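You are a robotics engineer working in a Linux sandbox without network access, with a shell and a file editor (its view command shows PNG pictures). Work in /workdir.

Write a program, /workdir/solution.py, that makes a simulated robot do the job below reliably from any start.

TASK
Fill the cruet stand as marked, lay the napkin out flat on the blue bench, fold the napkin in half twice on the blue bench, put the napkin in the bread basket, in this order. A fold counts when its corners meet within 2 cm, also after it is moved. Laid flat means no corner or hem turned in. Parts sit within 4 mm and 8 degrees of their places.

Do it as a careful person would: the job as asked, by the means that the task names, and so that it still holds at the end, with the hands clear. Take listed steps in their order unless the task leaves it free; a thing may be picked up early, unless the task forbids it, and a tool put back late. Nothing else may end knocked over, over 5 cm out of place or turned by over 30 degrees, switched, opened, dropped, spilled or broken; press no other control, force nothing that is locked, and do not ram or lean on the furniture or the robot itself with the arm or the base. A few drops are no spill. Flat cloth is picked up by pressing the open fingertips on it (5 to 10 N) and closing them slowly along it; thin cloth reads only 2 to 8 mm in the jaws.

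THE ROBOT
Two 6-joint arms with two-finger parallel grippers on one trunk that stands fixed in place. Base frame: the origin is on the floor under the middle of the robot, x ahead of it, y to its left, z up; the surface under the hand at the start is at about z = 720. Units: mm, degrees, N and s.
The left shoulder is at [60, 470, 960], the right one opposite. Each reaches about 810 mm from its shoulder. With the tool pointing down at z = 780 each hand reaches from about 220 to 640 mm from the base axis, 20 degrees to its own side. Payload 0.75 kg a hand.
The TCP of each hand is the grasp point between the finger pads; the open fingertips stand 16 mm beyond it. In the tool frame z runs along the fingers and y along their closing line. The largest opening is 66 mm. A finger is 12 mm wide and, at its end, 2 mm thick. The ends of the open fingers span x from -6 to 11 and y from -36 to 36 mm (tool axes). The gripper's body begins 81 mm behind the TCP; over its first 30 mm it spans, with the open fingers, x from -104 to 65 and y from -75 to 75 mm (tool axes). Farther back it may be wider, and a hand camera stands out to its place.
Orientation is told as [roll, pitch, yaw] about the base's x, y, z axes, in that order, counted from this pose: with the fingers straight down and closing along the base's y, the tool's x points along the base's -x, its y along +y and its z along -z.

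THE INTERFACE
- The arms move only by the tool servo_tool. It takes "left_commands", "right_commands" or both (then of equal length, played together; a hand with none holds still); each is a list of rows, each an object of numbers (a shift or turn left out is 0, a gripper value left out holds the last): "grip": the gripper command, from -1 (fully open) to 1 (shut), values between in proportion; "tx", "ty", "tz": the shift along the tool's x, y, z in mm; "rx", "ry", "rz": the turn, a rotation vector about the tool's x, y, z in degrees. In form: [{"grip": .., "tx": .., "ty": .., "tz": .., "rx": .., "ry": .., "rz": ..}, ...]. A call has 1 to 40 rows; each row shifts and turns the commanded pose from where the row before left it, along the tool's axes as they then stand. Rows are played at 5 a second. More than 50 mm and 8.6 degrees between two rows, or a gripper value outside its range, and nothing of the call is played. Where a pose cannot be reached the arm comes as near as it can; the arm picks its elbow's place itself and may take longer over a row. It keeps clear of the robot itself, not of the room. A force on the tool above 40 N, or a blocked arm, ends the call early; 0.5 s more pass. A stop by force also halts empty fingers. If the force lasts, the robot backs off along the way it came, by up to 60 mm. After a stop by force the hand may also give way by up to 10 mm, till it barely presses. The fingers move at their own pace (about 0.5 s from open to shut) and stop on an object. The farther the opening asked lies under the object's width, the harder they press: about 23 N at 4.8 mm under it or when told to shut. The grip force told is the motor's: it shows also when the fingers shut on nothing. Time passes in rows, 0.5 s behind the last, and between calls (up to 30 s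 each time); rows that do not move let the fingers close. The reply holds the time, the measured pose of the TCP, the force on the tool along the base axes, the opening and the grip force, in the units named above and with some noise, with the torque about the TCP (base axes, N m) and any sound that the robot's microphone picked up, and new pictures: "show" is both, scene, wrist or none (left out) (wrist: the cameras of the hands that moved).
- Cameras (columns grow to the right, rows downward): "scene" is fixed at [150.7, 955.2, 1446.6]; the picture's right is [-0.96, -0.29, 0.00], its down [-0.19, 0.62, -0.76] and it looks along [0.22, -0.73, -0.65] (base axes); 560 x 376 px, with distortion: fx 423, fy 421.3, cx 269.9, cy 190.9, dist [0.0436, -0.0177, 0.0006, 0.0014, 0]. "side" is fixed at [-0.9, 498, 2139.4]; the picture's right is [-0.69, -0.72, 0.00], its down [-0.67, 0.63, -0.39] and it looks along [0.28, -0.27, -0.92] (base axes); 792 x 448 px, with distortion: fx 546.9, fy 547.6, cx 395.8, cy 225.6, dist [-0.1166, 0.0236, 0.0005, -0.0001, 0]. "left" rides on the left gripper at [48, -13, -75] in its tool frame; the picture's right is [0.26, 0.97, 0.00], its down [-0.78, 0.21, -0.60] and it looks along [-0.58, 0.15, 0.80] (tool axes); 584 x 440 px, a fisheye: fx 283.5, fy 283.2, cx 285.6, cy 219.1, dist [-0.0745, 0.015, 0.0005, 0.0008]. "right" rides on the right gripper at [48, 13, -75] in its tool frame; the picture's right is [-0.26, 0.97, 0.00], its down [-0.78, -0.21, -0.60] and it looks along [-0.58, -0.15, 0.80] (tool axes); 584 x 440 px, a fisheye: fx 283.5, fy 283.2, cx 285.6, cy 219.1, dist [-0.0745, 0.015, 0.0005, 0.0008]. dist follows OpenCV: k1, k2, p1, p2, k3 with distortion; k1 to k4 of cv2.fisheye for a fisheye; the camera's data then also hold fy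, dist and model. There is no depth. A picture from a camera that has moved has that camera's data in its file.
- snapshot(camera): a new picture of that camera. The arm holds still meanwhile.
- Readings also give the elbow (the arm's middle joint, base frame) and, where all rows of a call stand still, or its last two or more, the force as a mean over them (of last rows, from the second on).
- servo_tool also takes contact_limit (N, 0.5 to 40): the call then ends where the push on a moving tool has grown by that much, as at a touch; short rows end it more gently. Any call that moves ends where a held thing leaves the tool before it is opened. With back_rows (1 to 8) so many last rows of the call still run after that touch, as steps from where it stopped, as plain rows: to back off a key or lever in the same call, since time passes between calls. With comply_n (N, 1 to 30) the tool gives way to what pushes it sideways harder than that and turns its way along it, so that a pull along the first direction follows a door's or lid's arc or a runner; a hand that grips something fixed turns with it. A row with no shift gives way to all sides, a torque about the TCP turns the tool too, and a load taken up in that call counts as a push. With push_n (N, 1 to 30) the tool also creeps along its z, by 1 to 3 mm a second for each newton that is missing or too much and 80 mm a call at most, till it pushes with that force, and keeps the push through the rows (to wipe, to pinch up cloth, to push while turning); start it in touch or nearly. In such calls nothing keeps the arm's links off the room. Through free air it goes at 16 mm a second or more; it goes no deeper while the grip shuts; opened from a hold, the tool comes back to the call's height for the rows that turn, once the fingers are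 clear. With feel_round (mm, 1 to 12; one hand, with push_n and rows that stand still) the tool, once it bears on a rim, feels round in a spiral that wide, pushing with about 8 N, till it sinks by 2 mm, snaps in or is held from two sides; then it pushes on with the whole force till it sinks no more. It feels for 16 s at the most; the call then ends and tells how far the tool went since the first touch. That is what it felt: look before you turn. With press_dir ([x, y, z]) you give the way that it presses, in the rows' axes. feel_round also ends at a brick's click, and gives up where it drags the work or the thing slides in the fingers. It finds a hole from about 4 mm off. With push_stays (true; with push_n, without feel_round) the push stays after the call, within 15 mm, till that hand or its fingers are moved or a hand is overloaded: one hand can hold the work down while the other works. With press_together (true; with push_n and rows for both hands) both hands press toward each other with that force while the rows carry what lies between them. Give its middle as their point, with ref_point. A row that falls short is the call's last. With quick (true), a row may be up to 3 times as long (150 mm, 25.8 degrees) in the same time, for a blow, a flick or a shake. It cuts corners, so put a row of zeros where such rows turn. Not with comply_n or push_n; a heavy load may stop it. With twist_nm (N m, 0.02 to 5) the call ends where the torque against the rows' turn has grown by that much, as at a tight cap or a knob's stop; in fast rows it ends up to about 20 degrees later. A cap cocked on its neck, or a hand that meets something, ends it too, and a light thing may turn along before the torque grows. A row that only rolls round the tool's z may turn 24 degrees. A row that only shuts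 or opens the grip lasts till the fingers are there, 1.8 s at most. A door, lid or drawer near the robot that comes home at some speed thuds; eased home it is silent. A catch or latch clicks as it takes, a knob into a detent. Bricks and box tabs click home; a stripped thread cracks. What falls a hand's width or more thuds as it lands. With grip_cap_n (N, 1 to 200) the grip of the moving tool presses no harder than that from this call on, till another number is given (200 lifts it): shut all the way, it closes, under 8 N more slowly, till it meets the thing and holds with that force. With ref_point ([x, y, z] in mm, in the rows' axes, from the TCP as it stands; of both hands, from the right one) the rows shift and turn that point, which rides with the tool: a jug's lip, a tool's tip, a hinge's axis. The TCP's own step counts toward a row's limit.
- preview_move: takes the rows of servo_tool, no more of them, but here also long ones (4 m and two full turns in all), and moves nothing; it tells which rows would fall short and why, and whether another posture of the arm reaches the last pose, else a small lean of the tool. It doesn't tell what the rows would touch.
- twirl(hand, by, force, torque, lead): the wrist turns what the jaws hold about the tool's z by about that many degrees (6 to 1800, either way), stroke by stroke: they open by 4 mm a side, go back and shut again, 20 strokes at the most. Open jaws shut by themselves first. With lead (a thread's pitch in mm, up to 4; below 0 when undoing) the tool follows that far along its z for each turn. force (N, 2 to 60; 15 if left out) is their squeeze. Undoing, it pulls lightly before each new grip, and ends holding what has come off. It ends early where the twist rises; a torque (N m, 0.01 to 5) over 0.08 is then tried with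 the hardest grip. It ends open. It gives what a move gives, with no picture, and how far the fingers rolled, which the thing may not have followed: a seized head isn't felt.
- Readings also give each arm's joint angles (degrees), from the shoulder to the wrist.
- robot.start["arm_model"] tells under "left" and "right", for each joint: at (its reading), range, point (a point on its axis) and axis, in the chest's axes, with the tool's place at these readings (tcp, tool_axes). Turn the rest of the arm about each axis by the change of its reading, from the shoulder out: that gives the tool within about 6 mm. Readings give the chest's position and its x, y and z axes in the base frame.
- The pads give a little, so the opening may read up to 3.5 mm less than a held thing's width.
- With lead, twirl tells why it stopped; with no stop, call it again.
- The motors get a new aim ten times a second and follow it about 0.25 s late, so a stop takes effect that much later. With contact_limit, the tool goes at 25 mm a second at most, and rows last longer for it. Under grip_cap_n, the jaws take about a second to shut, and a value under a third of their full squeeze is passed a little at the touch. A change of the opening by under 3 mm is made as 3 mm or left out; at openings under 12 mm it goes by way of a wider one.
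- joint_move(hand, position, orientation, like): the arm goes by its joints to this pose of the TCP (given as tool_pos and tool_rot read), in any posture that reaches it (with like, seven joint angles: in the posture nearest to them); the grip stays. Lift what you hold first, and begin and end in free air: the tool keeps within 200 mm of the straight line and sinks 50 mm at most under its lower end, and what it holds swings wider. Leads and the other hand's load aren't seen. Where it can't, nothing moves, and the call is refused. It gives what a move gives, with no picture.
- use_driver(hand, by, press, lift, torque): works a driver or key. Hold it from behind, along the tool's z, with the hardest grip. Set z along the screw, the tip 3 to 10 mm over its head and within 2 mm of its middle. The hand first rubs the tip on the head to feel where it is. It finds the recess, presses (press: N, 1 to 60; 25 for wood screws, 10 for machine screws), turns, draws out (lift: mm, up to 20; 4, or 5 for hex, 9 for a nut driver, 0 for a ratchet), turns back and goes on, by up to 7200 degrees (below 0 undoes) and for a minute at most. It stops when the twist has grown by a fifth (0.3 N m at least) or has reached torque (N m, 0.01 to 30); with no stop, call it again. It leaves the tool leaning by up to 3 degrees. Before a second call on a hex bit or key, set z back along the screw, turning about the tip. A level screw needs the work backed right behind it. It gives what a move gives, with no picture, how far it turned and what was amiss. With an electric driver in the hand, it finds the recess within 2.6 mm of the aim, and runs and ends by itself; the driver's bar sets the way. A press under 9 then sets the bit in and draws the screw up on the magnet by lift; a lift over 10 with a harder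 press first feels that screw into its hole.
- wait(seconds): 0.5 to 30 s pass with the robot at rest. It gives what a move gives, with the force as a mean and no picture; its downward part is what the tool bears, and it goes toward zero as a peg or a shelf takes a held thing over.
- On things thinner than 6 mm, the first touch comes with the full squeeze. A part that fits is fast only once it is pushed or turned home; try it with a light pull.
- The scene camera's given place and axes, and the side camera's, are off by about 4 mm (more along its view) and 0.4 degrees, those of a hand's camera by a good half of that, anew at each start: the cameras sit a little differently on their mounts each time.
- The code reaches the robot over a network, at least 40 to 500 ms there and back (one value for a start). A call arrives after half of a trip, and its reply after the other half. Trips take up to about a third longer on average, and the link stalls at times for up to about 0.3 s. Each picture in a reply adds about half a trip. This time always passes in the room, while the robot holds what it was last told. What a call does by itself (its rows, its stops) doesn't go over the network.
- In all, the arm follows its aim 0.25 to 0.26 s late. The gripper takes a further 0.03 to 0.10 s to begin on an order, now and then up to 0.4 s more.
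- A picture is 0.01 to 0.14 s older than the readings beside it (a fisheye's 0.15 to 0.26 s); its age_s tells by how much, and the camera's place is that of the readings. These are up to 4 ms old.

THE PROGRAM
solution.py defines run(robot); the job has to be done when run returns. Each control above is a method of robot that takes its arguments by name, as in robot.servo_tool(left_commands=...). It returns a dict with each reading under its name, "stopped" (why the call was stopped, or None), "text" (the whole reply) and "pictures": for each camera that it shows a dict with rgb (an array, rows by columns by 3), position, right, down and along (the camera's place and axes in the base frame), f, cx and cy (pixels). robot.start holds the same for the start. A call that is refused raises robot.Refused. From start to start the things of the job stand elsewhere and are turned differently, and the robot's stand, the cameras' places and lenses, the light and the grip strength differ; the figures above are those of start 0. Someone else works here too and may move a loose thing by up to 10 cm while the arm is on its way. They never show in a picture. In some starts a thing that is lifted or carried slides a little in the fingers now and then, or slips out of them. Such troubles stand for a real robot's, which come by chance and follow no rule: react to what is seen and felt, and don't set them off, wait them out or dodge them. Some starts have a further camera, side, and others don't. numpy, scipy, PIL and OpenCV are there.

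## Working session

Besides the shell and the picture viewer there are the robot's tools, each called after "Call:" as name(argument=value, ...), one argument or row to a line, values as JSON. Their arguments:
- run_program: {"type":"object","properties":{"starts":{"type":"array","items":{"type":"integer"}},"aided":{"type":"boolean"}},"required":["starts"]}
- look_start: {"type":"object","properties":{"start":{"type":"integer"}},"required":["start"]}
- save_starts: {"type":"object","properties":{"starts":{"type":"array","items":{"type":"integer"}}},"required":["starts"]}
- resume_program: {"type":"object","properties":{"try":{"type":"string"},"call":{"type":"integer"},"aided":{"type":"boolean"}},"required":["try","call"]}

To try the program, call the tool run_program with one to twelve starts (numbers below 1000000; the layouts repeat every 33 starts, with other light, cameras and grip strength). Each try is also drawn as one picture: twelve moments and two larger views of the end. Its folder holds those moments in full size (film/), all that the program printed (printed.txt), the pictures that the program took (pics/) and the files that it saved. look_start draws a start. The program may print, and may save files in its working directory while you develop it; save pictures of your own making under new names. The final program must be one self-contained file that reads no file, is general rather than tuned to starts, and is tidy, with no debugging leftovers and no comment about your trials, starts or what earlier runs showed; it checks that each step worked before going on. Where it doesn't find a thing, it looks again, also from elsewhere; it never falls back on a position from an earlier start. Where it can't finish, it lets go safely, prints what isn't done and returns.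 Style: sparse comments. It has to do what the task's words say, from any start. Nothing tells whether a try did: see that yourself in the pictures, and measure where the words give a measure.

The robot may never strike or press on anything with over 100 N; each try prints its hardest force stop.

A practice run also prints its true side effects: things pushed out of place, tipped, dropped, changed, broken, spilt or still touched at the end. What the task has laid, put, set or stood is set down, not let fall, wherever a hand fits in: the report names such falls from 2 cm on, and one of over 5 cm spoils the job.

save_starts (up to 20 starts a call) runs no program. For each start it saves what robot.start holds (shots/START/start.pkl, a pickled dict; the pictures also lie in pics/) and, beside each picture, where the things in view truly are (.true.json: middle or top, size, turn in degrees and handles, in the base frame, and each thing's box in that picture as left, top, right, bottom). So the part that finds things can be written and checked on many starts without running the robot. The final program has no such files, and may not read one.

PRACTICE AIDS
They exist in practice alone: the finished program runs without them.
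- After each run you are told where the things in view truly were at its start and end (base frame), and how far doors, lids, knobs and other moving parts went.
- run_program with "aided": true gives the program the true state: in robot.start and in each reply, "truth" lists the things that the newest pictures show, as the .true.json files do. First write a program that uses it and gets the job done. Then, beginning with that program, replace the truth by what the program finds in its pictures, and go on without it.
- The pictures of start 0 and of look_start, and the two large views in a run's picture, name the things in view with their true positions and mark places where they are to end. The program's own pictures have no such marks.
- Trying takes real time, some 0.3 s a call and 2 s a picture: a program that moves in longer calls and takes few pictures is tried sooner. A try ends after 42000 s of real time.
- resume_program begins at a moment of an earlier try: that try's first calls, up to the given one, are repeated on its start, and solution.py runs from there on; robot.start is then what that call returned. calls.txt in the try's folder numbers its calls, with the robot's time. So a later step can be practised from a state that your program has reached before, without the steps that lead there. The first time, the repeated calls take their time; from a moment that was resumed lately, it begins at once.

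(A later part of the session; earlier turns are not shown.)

```bash
cd /workdir/dev; cat parts/70_cloth.py | tail -n +331
```

```text
        pairs.sort(key=lambda pair: -sum(map(worths.get, pair)) - norm(pair[0].tip - pair[1].tip) / 600
                   + abs(wrap(heading(pair[0].tip - pair[1].tip) - 90)) / 600)
        for pair in pairs if not twist and (last or napkin.area > 0.4 * SIDE ** 2) else ():
            plan = self.plan_spread(pair, napkin.middle, flip)
            if plan:
                print("spread", [(c.tip.round().tolist(), round(float(c.trueness), 2)) for c in pair], plan[2], "FLIP" * flip, self.width)  # dev
                self.spread(*plan)
                return [tip_of(arm.goal)[:2] for arm in self.rig.arms]
        for corner, turned in itertools.product(corners, (twist, -twist) if twist else (0,)):
            plan = self.plan_trail(corner, turned)
            if plan:
                print("trail", corner.tip.round(), round(corner.trueness, 2), plan[0][0].arm.name, turned, self.width)  # dev
                self.trail(*plan)
                return [tip_of(plan[0][0].arm.goal)[:2]]
        raise Unfinished("the napkin lies where it cannot be picked up")

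    def touches(self, arm, points, beside=None):
        """Ways to lead the shut fingertips through points on the bench, the most upright first."""
        radial, found = heading(np.mean(points, 0) - arm.shoulder[:2]), []
        leans = [np.zeros(3)] + [np.r_[tilt * toward(radial + 90 + way), 0]
                                 for tilt in (10, 20, 30, 40) for way in range(0, 360, 45)]
        for yaw in radial + np.array([0, 45, -45, 90, -90, 135, -135]):
            route, cost = [], 0.1 * abs(yaw - radial)
            for xy in points:
                for lean in leans:
                    pose = tipped(at_height(xy, TOUCH_Z), turn(lean) @ tool_axes([0, 0, yaw]), yaw)
                    if in_reach(arm, pose, 4) and self.room.clearance(arm, pose, 4) > 5 and (
                            beside is None or between_hands((arm, self.rig.other(arm)), (pose, beside), 4) > 15):
                        route.append(pose)
                        cost += norm(lean) / len(points)
                        break
            if len(route) == len(points):
                found.append((cost, np.array(route)))
        return sorted(found, key=lambda entry: entry[0])

    def bear_down(self, poses, forces):
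        """Sets shut fingertips on the bench; returns by how much each goal lies off its pose."""
        rig = self.rig
        rig.travel({arm: [within_reach(arm, raised(pose, 130) + [0, 40 * arm.side, 0, 0, 0, 0], 4), raised(pose, 14)]
                    for arm, pose in poses.items()},
                   200, {arm: 1 for arm in poses})
        rig.settle(list(poses), 3, 2)
        goals = self.touch_down(poses, forces)
        return {arm: goals[arm] - pose for arm, pose in poses.items()}

    def stroke(self, tracks, force=4):
        """Draws the cloth along the bench under shut fingertips, through each hand's points."""
        rig = self.rig
        options = {arm: self.touches(arm, points) for arm, points in tracks.items()}
        if not all(options.values()):
            return False
        routes = {arm: found[0][1] for arm, found in options.items()}
        offsets = self.bear_down({arm: route[0] for arm, route in routes.items()}, force)
        starts = {arm: tip_of(arm.pose()) - tip_of(route[0]) for arm, route in routes.items()}
        rig.move({arm: route[1:] + offsets[arm] for arm, route in routes.items()}, 50, pressing=True)
        for _ in range(2):
            lags = {arm: (tip_of(route[-1]) + starts[arm] - tip_of(arm.pose()))[:2] for arm, route in routes.items()}
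            print("lags", list(lags.values()))
            if max(map(norm, lags.values())) > 2:
                rig.move({arm: [arm.goal + np.r_[np.clip(lags[arm], -5, 5), 0, 0, 0, 0]] for arm in routes}, 50, pressing=True)
        self.lift_off(routes)
        return True

    def free(self, middle, across, length, depth, margin=3):
        """Whether a rectangle of bench is clear; its length runs along across."""
        local = box_surface((-length / 2, length / 2), (-depth / 2, depth / 2), (0, 0), 20)
        points = local @ about_z(across).T + at_height(middle, BENCH_Z + 10)
        return self.room.gap(points).min() > margin and points[:, 0].min() > self.room.front

    def fold_route(self, holds, end, across, ahead, drag):
        """Lifts a ridge till both halves hang, and lays them down behind it."""
        line, middle = holds[0].point - holds[1].point, (holds[0].point + holds[1].point) / 2
        span, hang = norm(line), SIDE / 2 - holds[0].width / 2
        start = end - (hang + drag) * ahead
        if not self.free((start + end) / 2 + 10 * ahead, across, span + 2 * HEM, hang + drag + 20):
            return None
        for hold in holds:
            hold.spin = across - heading(line)
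        bar = lambda at, height, share=1: self.bar(holds, at, span, height, across - (1 - share) * holds[0].spin, share)
        route = [bar(middle, 50, 0), bar(middle, hang + 45, 0)]
        route += [bar(middle + f * (start - middle), hang + 45, f) for f in (0.25, 0.5, 0.75, 1)]
        route += [bar(start, hang + 18), bar(start + (drag + 20) * ahead, hang - 25), bar(end - 10 * ahead, 20), bar(end, 8)]
        route += [bar(end + 25 * ahead, 9), bar(end + 25 * ahead, 70)]
        return route if self.fits(holds, route[::-1][:2], 22) and self.fits(holds, route[::-1][2:]) else None

    def plan_fold(self, points, width, places):
        line = heading(points[0] - points[1])
        options = [self.holds(arm, point, line + 90, width, tilts=9) for arm, point in zip(self.rig.arms, points)]
        pairs, kinds = [], set()
        for holds in self.pairs(options):
            kind = tuple(round(hold.yaw) for hold in holds)
            if kind not in kinds:
                kinds.add(kind)
                pairs.append(holds)
        for place, holds in itertools.product(places, pairs):
            route = self.fold_route(holds, *place)
            if route:
                print("fold", place, [(round(h.yaw), h.pitch) for h in holds])
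                return holds, route
        return None

    def off_midline(self, arm, sign, gather=0):
        """How far beyond the napkin's midline the checks on both sides show the fingertips' middle to be."""
        view = self.rig.look(arm)
        position, axes = view.tool
        way, shifts = heading(axes[:, 1] * axes[0, 1]), []
        for side in (1, -1):
            along, row = np.meshgrid(side * np.arange(14, 73), np.arange(20))
            local = np.stack([along, arm.side * (10 - 2 * row), 0 * row], -1)
            pixels = view.project(at_height(position + TIP * axes[:, 2] + local @ about_z(way).T, BENCH_Z + 1))
            rgb = sample(smooth(view, 0.5), pixels)
            red, warm, _ = hues(rgb)
            seen = (warm > 0) & (rgb[..., 0] > 60) & (sample(blind(view), pixels, 1) == 0)
            phase = 2 * np.pi * (along[seen] + side * gather) / CHECK
            wave = np.linalg.lstsq(np.c_[np.sin(phase), np.cos(phase), np.eye(20)[row[seen]]], red[seen], rcond=None)[0]
            shifts.append(heading(sign * wave) / 360 * CHECK)
        print("off", gather, np.round(shifts, 1), end=" ")
        return np.mean(shifts)

    def take_ridge(self, holds, sign):
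        """Pinches up the midline; returns by how much the far half comes out longer at each hand."""
        poses = {hold.arm: hold.pose(hold.point) for hold in holds}
        both_ways = dict.fromkeys(poses, np.zeros(2))
        self.approach(poses, holds[0].width)
        for tries in (2, 1, 0):
            self.rig.settle(list(poses), 1.5, 3)
            goals = self.touch_down(poses, RIDGE_FORCE)
            offsets = {arm: self.off_midline(arm, sign) for arm in poses}
            if not tries or max(map(abs, offsets.values())) < 2:
                break
            poses = {arm: pose - np.r_[offsets[arm], 0, 0, 0, 0, 0] for arm, pose in poses.items()}
            self.unload(poses)
            self.rig.travel({arm: [raised(pose, 12)] for arm, pose in poses.items()}, 60)
        self.work_jaws(goals, both_ways, 0)
        self.unload(poses)
        print("pinch", [arm.width for arm in poses])
        overhangs = np.array([-2 * self.off_midline(arm, sign, RIDGE / 2 - 3) for arm in poses])
        print("overhangs", overhangs)
        if np.abs(overhangs).max() > 8 or not all(0.6 < arm.width < 6 for arm in poses):
            self.work_jaws(self.touch_down(poses, 4), both_ways, RIDGE)
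            self.lift_off(poses)
            raise Mishap("the napkin's midline was not caught")
        return overhangs

    def fold(self, holds, route):
        rig, arms = self.rig, self.rig.arms
        self.debug('pinched')
        self.carry(holds, route[:2], 80)
        print([arm.width for arm in arms])
        self.carry(holds, route[2:7], 120)
        rig.settle(arms, 3, 2)
        self.debug("start")
        self.carry(holds, route[7:10], 90)
        self.debug("laid")
        rig.settle(arms, 2, 2)
        rig.set_grip({arm: grip_for(22) for arm in arms}, 2)
        rig.travel(dict(zip(arms, zip(*route[10:]))), 80)

    def first_places(self):
        places = [(abs(side) + 2 * abs(x - 425) + 5 * abs(tilt) - 2 * drag, x, side, tilt, drag)
                  for x in range(405, 456, 5) for side in range(-45, 76, 15) for tilt in (0, -4, 5, 15)
                  for drag in (60, 40, 25)]
        for _, x, side, tilt, drag in sorted(places):
            yield np.array([x, side]) + 60 * toward(90 + tilt), tilt, toward(90 + tilt), drag

    def smooth_out(self, napkin, way):
        """Draws the far hem outward or the near one inward, and its corners apart."""
        far_left, near_left, near_right, far_right = napkin.upright
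        ends = np.array([far_left, far_right] if way > 0 else [near_left, near_right])
        along = unit(ends[0] - ends[1])
        out = way * toward(heading(along) - 90)
        starts = ends - 34 * out - 36 * np.array([along, -along])
        travel = min(35, self.room.ledge[0] - 12 - ends[:, 0].max() if way > 0 else starts[:, 0].min() - 266)
        if travel < 12:
            return False
        apart = np.clip(SIDE + 6 - norm(ends[0] - ends[1]), 0, 30) / 2
        print("smooth", way, round(travel), round(apart))
        return self.stroke({arm: [start, start + travel * out + arm.side * apart * along]
                            for arm, start in zip(self.rig.arms, starts)})

    def unfurl(self, tip, inward, blunt):
        """Pins the cloth behind a turned-in tip with one finger and wipes the tip outward with the other."""
        start = tip + (blunt / 2 + 12) * inward
        options = [entry for arm in self.rig.arms
                   for entry in self.holds(arm, start - 30 * inward, heading(inward), 66, (0, 15, -15), 3)]
        for _, hold in sorted(options, key=lambda entry: entry[0]):
            arm, way = hold.arm, toward(hold.inward)
            axes = turn(3 * np.cross(UP, np.r_[way, 0])) @ tool_axes(hold.pose(start)[3:])
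            pose = tipped(at_height(hold.point + 30 * way, TOUCH_Z), axes, hold.yaw)
            if in_reach(arm, pose, 3):
                print("unfurl", tip.round(), round(blunt), arm.name, hold.pitch, round(hold.inward - heading(inward)))
                self.survey.park(self.rig.other(arm))
                self.approach({arm: pose}, 0)
                self.rig.settle([arm], 1.5, 3)
                self.work_jaws(self.touch_down({arm: pose}, 4), {arm: way}, 66)
                self.lift_off([arm])
                return True
        return False

    def undo(self, tip):
        """Lifts the folded napkin by the top layer of a corner, so that it falls open; returns where it let go."""
        self.width = 38
        corners = sorted(self.see().corners, key=lambda corner: norm(corner.tip - tip))
        plan = corners and self.plan_trail(corners[0], 0)
        if not plan:
            return ()
        print("trail undo 0 ")
        self.trail(*plan)
        return [tip_of(plan[0][0].arm.goal)[:2]]

    def flatten(self, last):
        way, strokes, wiped, areas, misses, most_curl = 1, 0, [], [], 0, itertools.count(CURL, 1.5)
        for _ in range(80):
            napkin = self.see()
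            try:
                if napkin.is_flat():
                    most = next(most_curl)
                    curled = self.curled_tip(napkin, last, most) if most < 20 else None
                    if curled is None:
                        return napkin
                    last, strokes = [tip for tip, _, _ in napkin.tips if abs(tip[0] - curled[0]) > SIDE / 2], 3
                fresh = [tuck for tuck in napkin.tucks(26, 85) if all(norm(tuck[0] - point) > 60 for point in wiped)]
                wiped += [point for point, _, _ in fresh]
                if [tuck for tuck in fresh if self.unfurl(*tuck)]:
                    continue
                if napkin.is_open() and strokes < 3:
                    way = -way if strokes else np.sign(last[0][0] - napkin.middle[0]) if last else 1
                    strokes += 1
                    if self.smooth_out(napkin, way) or self.smooth_out(napkin, way := -way):
                        continue
                under = [point for point, _, _ in napkin.tucks(BLUNT, 62) if napkin.area > 0.93 * SIDE ** 2]
                areas.append(napkin.area / SIDE ** 2)
                stuck = len(areas) > 2 and areas[-1] < min(0.7, areas[-3] + 0.1)
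                self.width = (BITE, 66, 56)[misses % 3]
                last = self.open_out(napkin, under or last, bool(under), stuck * self.chance.choice((90, -90)),
                                     0.3 * stuck + 0.3 * (misses // 2))
                strokes, wiped, misses, areas = 0, [], 0, [] if stuck else areas
            except Mishap:
                self.put_down()
                misses, areas = misses + 1, areas[:-1]
        raise Unfinished("the napkin could not be laid flat")

    def halve(self, napkin):
        """Folds the napkin to a strip with its far half on top; returns how far that overhangs at each end."""
        plan = self.plan_fold(napkin.midline([HEM, HEM + 7], 14) + [DRIFT, 0], RIDGE, self.first_places())
        if plan is None:
            raise Mishap("the napkin could not be carried")
        overhangs = self.take_ridge(plan[0], napkin.weave()[0])
        self.fold(*plan)
        return overhangs
```

```bash
cd /workdir/dev; cat parts/60_napkin.py; cat x_e2.py; cat rep.sh
```

```text
# ---------------------------------------------------------------- seeing the napkin

SIDE = 330.0
BLUNT = 29.0  # a tip that is wider than this is turned in
CHECK = 29.3  # the period of the checks; the napkin's midlines are borders between stripes


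def hues(rgb):
    """Redness against green, and warmth against blue."""
    r, g, b = np.moveaxis(rgb, -1, 0) + 4
    return (r - g) / (r + g), (r - b) / (r + b), (g - b) / (g + b)


def spread_out(values, known, sigma):
    """Fills a raster from its known cells."""
    known = known.astype(np.float32)
    blur = lambda image: cv2.GaussianBlur(image, (0, 0), sigma)
    return (blur(values * known) + 1e-3 * np.median(values[known > 0])) / (blur(known) + 1e-3)


def cleaned(mask, radius):
    closed = cv2.morphologyEx(mask.astype(np.uint8), cv2.MORPH_CLOSE, disc(2))
    return cv2.morphologyEx(closed, cv2.MORPH_OPEN, disc(radius))


def cloth_in(view, grid, room, z):
    """For each cell: whether this picture shows cloth there, and whether it shows the cell at all."""
    points = at_height(grid.points, z)
    pixels = view.project(points)
    rgb = sample(smooth(view, 0.5), pixels)
    hidden = room.hidden(view, 4)
    paint_hull(hidden, view, on_stand(room.stand, box_surface((-85, 85), (-70, 70), (-26, 0), 200)))
    shown = (sample(hidden, pixels, 1) == 0) & (room.before_ledge(points) > 6) & (points[..., 0] > room.front + 3)
    red, warm, yellow = hues(rgb)
    checks = shown & (red > 0.24) & (yellow < 0.4 * red) & (rgb[..., 0] > 45)
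    checks = cv2.morphologyEx(checks.astype(np.uint8), cv2.MORPH_OPEN, disc(2 / grid.step))
    if checks.sum() * grid.step ** 2 < 200:
        return np.zeros(grid.shape, bool), shown, red
    distance = ndimage.distance_transform_edt(checks == 0) * grid.step
    near = shown & (distance < 18) & (warm > -0.08)
    whites = near & (red < np.percentile(red[near], 25))
    white, tint = np.median(warm[whites]), np.median(yellow[whites])
    bench = spread_out(warm, shown & (distance > 30) & (warm < white - 0.03), 12 / grid.step)
    cloth = shown & (distance < 45) & (warm > (white + bench) / 2) & (yellow < tint + 0.06 + 0.3 * np.maximum(red, 0))
    return cloth, shown, red


class Corner:
    """A tip of the outline; trueness tells how well it and its checks match a flat corner of the napkin."""

    def __init__(self, napkin, index):
        outline = napkin.outline
        self.tip = outline[index]
        near = napkin.inner[norm(napkin.inner - self.tip) < 55]
        self.inward = heading(near.mean(0) - self.tip)
        self.opening = len(near) * 9 / (np.pi * 55 ** 2) * 360
        fits = [self.match(napkin, self.inward + turned) for turned in range(-16, 17, 4)]
        self.trueness, point, inward = max(fits, key=lambda fit: fit[0])
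        if self.trueness > 0.55:
            self.tip, self.inward = point, inward

    def match(self, napkin, inward):
        axes = np.array([toward(inward - 45), toward(inward + 45)])
        steps = np.arange(-27, 80, 2.0)
        points = self.tip + np.stack(np.meshgrid(steps, steps, indexing="ij"), -1) @ axes
        cloth, red = (napkin.grid.read(image, points) for image in (napkin.mask.astype(np.float32), napkin.red))
        u, v = np.meshgrid(*[np.arange(-15, 64, 2.0)] * 2, indexing="ij")
        inside = ((u > 0) & (v > 0)).astype(np.float32)
        total = lambda image, weight: cv2.matchTemplate(image, weight.astype(np.float32), cv2.TM_CCORR)
        wrong = (inside.sum() - total(cloth, inside) + total(cloth, 1 - inside)) / inside.sum()
        spread = np.sqrt(np.maximum(total(red ** 2, inside) - total(red, inside) ** 2 / inside.sum(), 1e-3))
        checks = sum(np.abs(total(red, unit((inside * np.sin(2 * np.pi * (w - SIDE / 2) / CHECK)).ravel()).reshape(u.shape)))
                     for w in (u, v)) / spread / np.sqrt(2)
        score = checks - 2 * wrong
        cell = np.array(np.unravel_index(np.argmax(score), score.shape))
        return score.max(), self.tip + (2 * cell - 12) @ axes, inward


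class Napkin:
    """The napkin's outline on the bench, from pictures taken at different places."""

    def __init__(self, views, room, z=BENCH_Z + 3):
        self.grid = grid = Grid((150, -560), (780, 480), 1.0)
        self.views = views  # dev
        masks, shown, reds = map(np.array, zip(*(cloth_in(view, grid, room, z) for view in views)))
        self.sights, self.masks, self.eyes = list(zip(reds, shown)), masks, np.array([view.position for view in views])
        mask = cleaned(masks.any(0) & (masks | ~shown).all(0), 2)
        contours = cv2.findContours(mask, cv2.RETR_EXTERNAL, cv2.CHAIN_APPROX_NONE)[0]
        self.area = max(map(cv2.contourArea, contours), default=0)
        if self.area:
            contour = max(contours, key=cv2.contourArea)
            self.mask = cv2.drawContours(np.zeros_like(mask), [contour], 0, 1, -1)
            self.outline = grid.point(contour[:, 0, ::-1])
            self.inner = grid.points[::3, ::3][self.mask[::3, ::3] > 0]
            self.middle = self.inner.mean(0)
            nearness = shown / np.array([norm(at_height(grid.points, z) - view.position) ** 6 for view in views])
            self.red = ((reds * nearness).sum(0) / (nearness.sum(0) + 1e-30)).astype(np.float32)

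    def corners(self):
        kernel = disc(28).astype(np.float32)
        filled = self.grid.read(cv2.filter2D(self.mask.astype(np.float32), -1, kernel / kernel.sum()), self.outline)
        tips = (filled < 0.42) & (filled <= ndimage.minimum_filter1d(filled, 61, mode="wrap"))
        return [Corner(self, index) for index in np.flatnonzero(tips & ~np.roll(tips, 1))]

    def frame(self):
        """The corners of the four straight lines that bound the outline best, counterclockwise."""
        box = cv2.boxPoints(cv2.minAreaRect(self.outline.astype(np.float32))).astype(float)
        box = box[np.argsort([heading(point - self.middle) for point in box])]
        for _ in range(3):
            lines = []
            for a, b in zip(box, np.roll(box, -1, 0)):
                along, across = (self.outline - a) @ unit(b - a), (self.outline - a) @ toward(heading(b - a) + 90)
                near = (np.abs(along - norm(b - a) / 2) < norm(b - a) / 2 - 15) & (np.abs(across) < 30)
                if near.sum() < 20:
                    return box
                *way, x, y = cv2.fitLine(self.outline[near].astype(np.float32), cv2.DIST_L2, 0, 0.01, 0.01).ravel()
                lines.append([way[1], -way[0], way[0] * y - way[1] * x])
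            meets = np.cross(np.roll(lines, 1, 0), lines)
            box = meets[:, :2] / meets[:, 2:]
        return box

    @property
    def upright(self):
        """The frame's corners: far left, near left, near right, far right."""
        return np.roll(self.frame, -np.argmax(self.frame @ [1, 1]), 0)

    @property
    def sides(self):
        return norm(np.roll(self.frame, -1, 0) - self.frame)

    def stripe_way(self, about):
        """The direction of the stripes that run near a given one."""
        core = cv2.erode(self.mask, disc(10))[::3, ::3] > 0
        angles = heading(about) + np.arange(-7, 7.1, 0.2)
        strength = np.zeros(len(angles))
        for red, shown in self.sights:
            used = core & shown[::3, ::3]
            points, values = self.grid.points[::3, ::3][used], red[::3, ::3][used]
            bands = (points @ toward(heading(about) + 90) // (2 * CHECK)).astype(int)
            waves = np.exp(2j * np.pi / CHECK * points @ toward(angles + 90))
            for band in np.unique(bands):
                strength += np.abs((values[bands == band] - values.mean()) @ waves[bands == band])
        return toward(angles[np.argmax(strength)])

    def shear(self):
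        """By how many degrees the weave is out of square; positive where the frame's first corner is acute."""
        a, b, c, d = self.frame
        return np.degrees(np.arcsin(self.stripe_way(b - a + c - d) @ self.stripe_way(d - a + c - b)))

    def tips(self):
        """For each corner of the frame: the outline's farthest point, the way into the cloth, and how blunt it is."""
        tips = []
        for corner, before, after in zip(self.frame, np.roll(self.frame, 1, 0), np.roll(self.frame, -1, 0)):
            inward = unit(unit(before - corner) + unit(after - corner))
            depth = self.outline @ inward
            front = self.outline[depth < depth.min() + 5]
            across = front @ toward(heading(inward) + 90)
            middle = (front[np.argmin(across)] + front[np.argmax(across)]) / 2
            tips.append((middle + (depth.min() - middle @ inward) * inward, inward, np.ptp(across)))
        return tips

    @property
    def tip_gaps(self):
        return norm(self.outline[:, None] - self.frame).min(0)

    @property
    def dents(self):
        """How far the outline strays inside and outside its frame."""
        depths = [cv2.pointPolygonTest(self.frame.astype(np.float32), tuple(map(float, point)), True) for point in self.outline[::3]]
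        return max(depths), -min(depths)

    def tucks(self, least, most):
        """The tips of a nearly open napkin that are so blunt."""
        return [tip for tip in self.tips if least <= tip[2] < most] if self.area > 0.65 * SIDE ** 2 else []

    def is_open(self):
        """Whether all four tips show, though there may be rucks."""
        return (self.area > 0.88 * SIDE ** 2 and self.sides.min() > SIDE - 45 and not self.tucks(BLUNT, 999)
                and max(self.dents) < 20)

    def is_flat(self):
        return (self.is_open() and self.area > 0.975 * SIDE ** 2 and self.sides.min() > SIDE - 15
                and self.tip_gaps.max() < 15 and max(self.dents) < 14 and abs(self.shear) < 2)

    def drawn_in(self, tip, axes):
        """How far a tip falls short of the point where its hems meet."""
        outline = (self.outline - tip) @ axes
        hems = [np.median(np.r_[outline[(np.abs(outline[:, 1 - k] - 50) < 20) & (outline[:, k] < 20), k], 0])
                for k in (0, 1)]
        return ((outline - hems) @ toward(45)).min()

    def rise(self, tip, axes):
        """How high a tip stands, by how its outline shifts against the checks between two pictures."""
        local, ways = (self.grid.points - tip) @ axes, toward(np.linspace(10, 80, 5))
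        inner, near = (np.abs(local - 45).max(-1) < 30) & self.masks.all(0), np.abs(local - 15).max(-1) < 45
        if inner.sum() < 900:
            return 0
        waves = [(red[inner] - red[inner].mean()) @ np.exp(2j * np.pi * local[inner] / CHECK) for red, _ in self.sights]
        pinks = self.masks & [red > np.percentile(red[inner], (10, 50)).mean() for red, _ in self.sights]
        first, second = ((local[near & (cleaned(pink, 1) > 0)] @ ways).min(0) for pink in pinks)
        shifts = second - first - CHECK / (2 * np.pi) * np.angle(waves[1] / waves[0]) @ ways
        slopes = np.diff((tip - self.eyes[:, :2]) / (self.eyes[:, 2:] - BENCH_Z), axis=0)[0] @ axes @ ways
        height = shifts @ slopes / (slopes @ slopes)
        return height if height < 20 else 0  # more is glare on the bench

    def curl(self, tip, inward):
        axes = toward(heading(inward) + np.array([-45, 45]))
        return max(self.drawn_in(tip, axes), 1.6 * self.rise(tip, axes))

    def end_widths(self):
        """How wide a strip that runs away from the robot is near its two ends."""
        _, _, near, far = self.upright
        along, across = (self.inner - near) @ unit(far - near), (self.outline - near) @ toward(heading(far - near) + 90)
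        places = (self.outline - near) @ unit(far - near)
        return np.array([np.ptp(across[np.abs(places - end) < 40]) for end in (along.min(), along.max())])

    def is_strip(self):
        """Whether it lies folded once, lengthwise away from the robot, with no layer standing out."""
        left, _, right, _ = norm(np.roll(self.upright, -1, 0) - self.upright)
        return (self.area > 0.45 * SIDE ** 2 and min(left, right) > SIDE - 18 and self.end_widths().max() < 175
                and self.tip_gaps.max() < 18 and max(self.dents) < 14)

    def is_square(self):
        return (self.area > 0.215 * SIDE ** 2 and self.sides.max() < 186 and self.tip_gaps.max() < 20
                and max(self.dents) < 16)

    def weave(self):
        """Of a flat napkin: whether the stripe just beyond its middle, and that just left of it, is red (1) or white."""
        far_left, near_left, near_right, far_right = self.upright
        shares = np.linspace(0.05, 0.95, 120)
        right, left = (near + shares[:, None, None] * (far - near)
                       for near, far in ((near_right, far_right), (near_left, far_left)))
        red = self.grid.read(self.red, right + shares[:, None] * (left - right))
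        return np.sign(np.array([red.mean(1), red.mean(0)]) @ np.sin(2 * np.pi * (shares - 0.5) * SIDE / CHECK))

    def layers(self, corner, axes, signs, size=36):
        """A stack's outer corner, and how far along two axes the checks put its top layer's corner inside that."""
        local = (self.grid.points[self.mask > 0] - corner) @ axes.T
        local = local[np.abs(local - 10).max(1) < 32]
        if len(local) < 400:
            raise Mishap("the napkin's corner was not found")
        outer = corner + np.percentile(local, 2, 0) @ axes
        steps = np.arange(-10, 24 + size)
        cells = np.stack(np.meshgrid(steps, steps, indexing="ij"), -1)
        stripe = np.tanh(3 * np.sin(2 * np.pi * (SIDE / 2 - np.arange(size) - 0.5) / CHECK))
        checks = np.outer(1.6 + signs[0] * stripe, 1.6 + signs[1] * stripe).astype(np.float32)
        fits = []
        for first, second in itertools.product(range(-12, 13, 4), repeat=2):
            skew = np.array([toward(first), toward(90 + second)])
            score = cv2.matchTemplate(self.grid.read(self.red, outer + cells @ skew @ axes), checks, cv2.TM_CCOEFF_NORMED)
            score -= 0.004 * np.indices(score.shape).sum(0)
            cell = np.unravel_index(np.argmax(score), score.shape)
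            fits.append((score[cell], cells[cell] @ skew))
        print("layers", outer.round(1), max(fits, key=lambda fit: fit[0]))
        return outer, np.maximum(max(fits, key=lambda fit: fit[0])[1], 0)

    def stripes(self, point, way):
        """The stripes that cross a line through a point, as a wave's amplitude and phase there."""
        along, across = np.arange(-58, 58.1, 2.0), np.arange(-12, 18, 2.0)
        inward = toward(heading(way) + 90)
        inward *= np.sign(inward @ (self.middle - point))
        profile = self.grid.read(self.red, point + along[:, None, None] * way + across[:, None] * inward).mean(1)
        return np.sum((profile - profile.mean()) * np.hanning(len(along)) * np.exp(2j * np.pi * along / CHECK))

    def midline(self, insets, most):
        """Points on the line that halves the napkin, inside its left and its right edge, told by the checks."""
        first = np.argmax(self.frame[:, 1] + np.roll(self.frame[:, 1], -1))
        a, b, c, d = np.roll(self.frame, -first, 0)
        ends, ways = np.array([a + b, c + d]) / 2, unit(np.array([b - a, c - d]))
        points = ends + np.c_[insets] * unit(ends[::-1] - ends)
        waves = np.array([self.stripes(point, way) for point, way in zip(points, ways)])
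        shifts = np.angle(waves * -1j * np.sign(waves.sum().imag)) / (2 * np.pi) * CHECK
        print("midline", shifts, np.abs(waves))
        return points + np.clip(shifts, -most, most)[:, None] * ways
from x_a3 import *
from x_k import stereo
import traceback, sol
Room.doubtful={}
def prepare(D,END,steer=True):
    g=D.g; hooks(D,('arched','clamped','over','laid')); D.says=('pinched',); dbg=D.H.debug; now=lambda:g.reply['time_s']; st={}
    def debug(tag,N=None,marks=()):
        if tag=='args': return save('args%02d.pkl'%D.k,marks)
        if tag=='near':
            print('pic%d near'%D.k); return stereo(D,*marks,st['tag'],st.get('oc'))
        dbg(tag,N,marks)
        if N is not None: st['tag']=tag; st['oc']=inside(D.t['own_corners'],*D.ref) if D.aided and D.t else None
        if tag=='look' and now()>END+(120 if N.area>.85*SIDE**2 else 0): raise Unfinished('dev time')
    D.H.debug=debug
    def worst():
        oc=st['oc']; d=np.sort(norm(oc[:,None]-oc),1); return d[:,1 if st['tag']=='fold1' else 3].max()
    def require(c,t):
        w=worst(); print('RESULT',st['tag'],round(w),bool(c),t)
        if (not c if 'caught' in t or not steer else w>(19 if st['tag']=='fold1' else 27)): raise Mishap(t)
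    sol.require=require
def run(robot,END=1300):
    D=Dev(robot); g,S,F,J=D.g,D.S,D.F,D.J; prepare(D,END); stow=Attempt.stow
    def again(a,s):
        stow(a,s)
        if g.reply['time_s']<END-200: raise Mishap('once more')
    Attempt.stow=again
    with quiet():
        try:
            if D.label=='start':
                V=S.begin(); D.mark()
                try: F.fill(V)
                finally: print('SEATED',seated(g))
                D.ck('filled'); J.clear_bench(); D.mark(); D.ck('room')
            J.do_napkin(); J.finish()
        except Exception: traceback.print_exc(file=sys.stdout)
for d in ../runs/$1_start*; do echo -n "${d##*start} "; grep -E "^(lag |left [-0-9]|clamp |under |mouth|mishap|SEATED|overh)|overhangs|RESULT .*(crooked|open)|JUDGE" $d/out.txt | sed -E 's/^off.*overhangs/\n  OV/; s/^overhangs/\n  OV/; s/([0-9]\.[0-9])[0-9]+/\1/g; s/mishap the napkin.s/!/; s/mishap the/!/; s/the .*//; s/clamp ([0-9.]+) .*/C\1/; s/mouth \[.*\]/\n     M/; s/under /u/; s/lag /L/; s/RESULT/R/; s/ +/ /g' | tr '\n' ' ' | sed -E 's/ +M /\n     M /g; s/ +OV/\n  OV/g'; echo; done | cut -c1-330
```

```bash
cd /workdir; ls runs/147_start63; cat runs/147_start63/printed.txt | head -20
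```

```text
args26.pkl
args27.pkl
args34.pkl
args43.pkl
calls.txt
ck_1066.9_look.19.pkl
ck_1089.5_look.20.pkl
ck_1186.7_fold1.25.pkl
ck_1335.2_fold2.33.pkl
ck_1376.6_turned.35.pkl
ck_1418.2_turned.37.pkl
ck_1457.1_turned.39.pkl
ck_1505.7_stowed.42.pkl
ck_1574.0_stowed.44.pkl
ck_504.4_filled.pkl
ck_560.3_room.pkl
ck_567.6_look.0.pkl
ck_619.1_look.1.pkl
ck_676.3_look.2.pkl
ck_729.5_look.3.pkl
ck_749.9_look.4.pkl
ck_835.0_look.8.pkl
ck_853.4_look.9.pkl
ck_874.1_look.10.pkl
ck_972.6_look.15.pkl
ck_996.0_look.16.pkl
film
film.png
look00.pkl
look01.pkl
look02.pkl
look03.pkl
look04.pkl
look08.pkl
look09.pkl
look10.pkl
look15.pkl
look16.pkl
look19.pkl
look20.pkl
look25.pkl
look33.pkl
look35.pkl
look37.pkl
look39.pkl
look42.pkl
look44.pkl
near05.pkl
near06.pkl
near07.pkl
near11.pkl
near12.pkl
near13.pkl
near14.pkl
near17.pkl
near18.pkl
near21.pkl
near22.pkl
near23.pkl
near24.pkl
near26.pkl
near27.pkl
near28.pkl
near29.pkl
near30.pkl
near31.pkl
near32.pkl
near34.pkl
near36.pkl
near38.pkl
near40.pkl
near41.pkl
near43.pkl
out.txt
pics
printed.txt
solution.py
top00.png
top01.png
top02.png
top03.png
top04.png
top05.png
top06.png
top07.png
top08.png
top09.png
top10.png
top11.png
top12.png
top13.png
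top14.png
top15.png
top16.png
top17.png
top18.png
top19.png
top20.png
top21.png
top22.png
top23.png
top24.png
top25.png
top26.png
top27.png
top28.png
top29.png
top30.png
top31.png
top32.png
top33.png
top34.png
top35.png
top36.png
top37.png
top38.png
top39.png
top40.png
top41.png
top42.png
top43.png
top44.png
```

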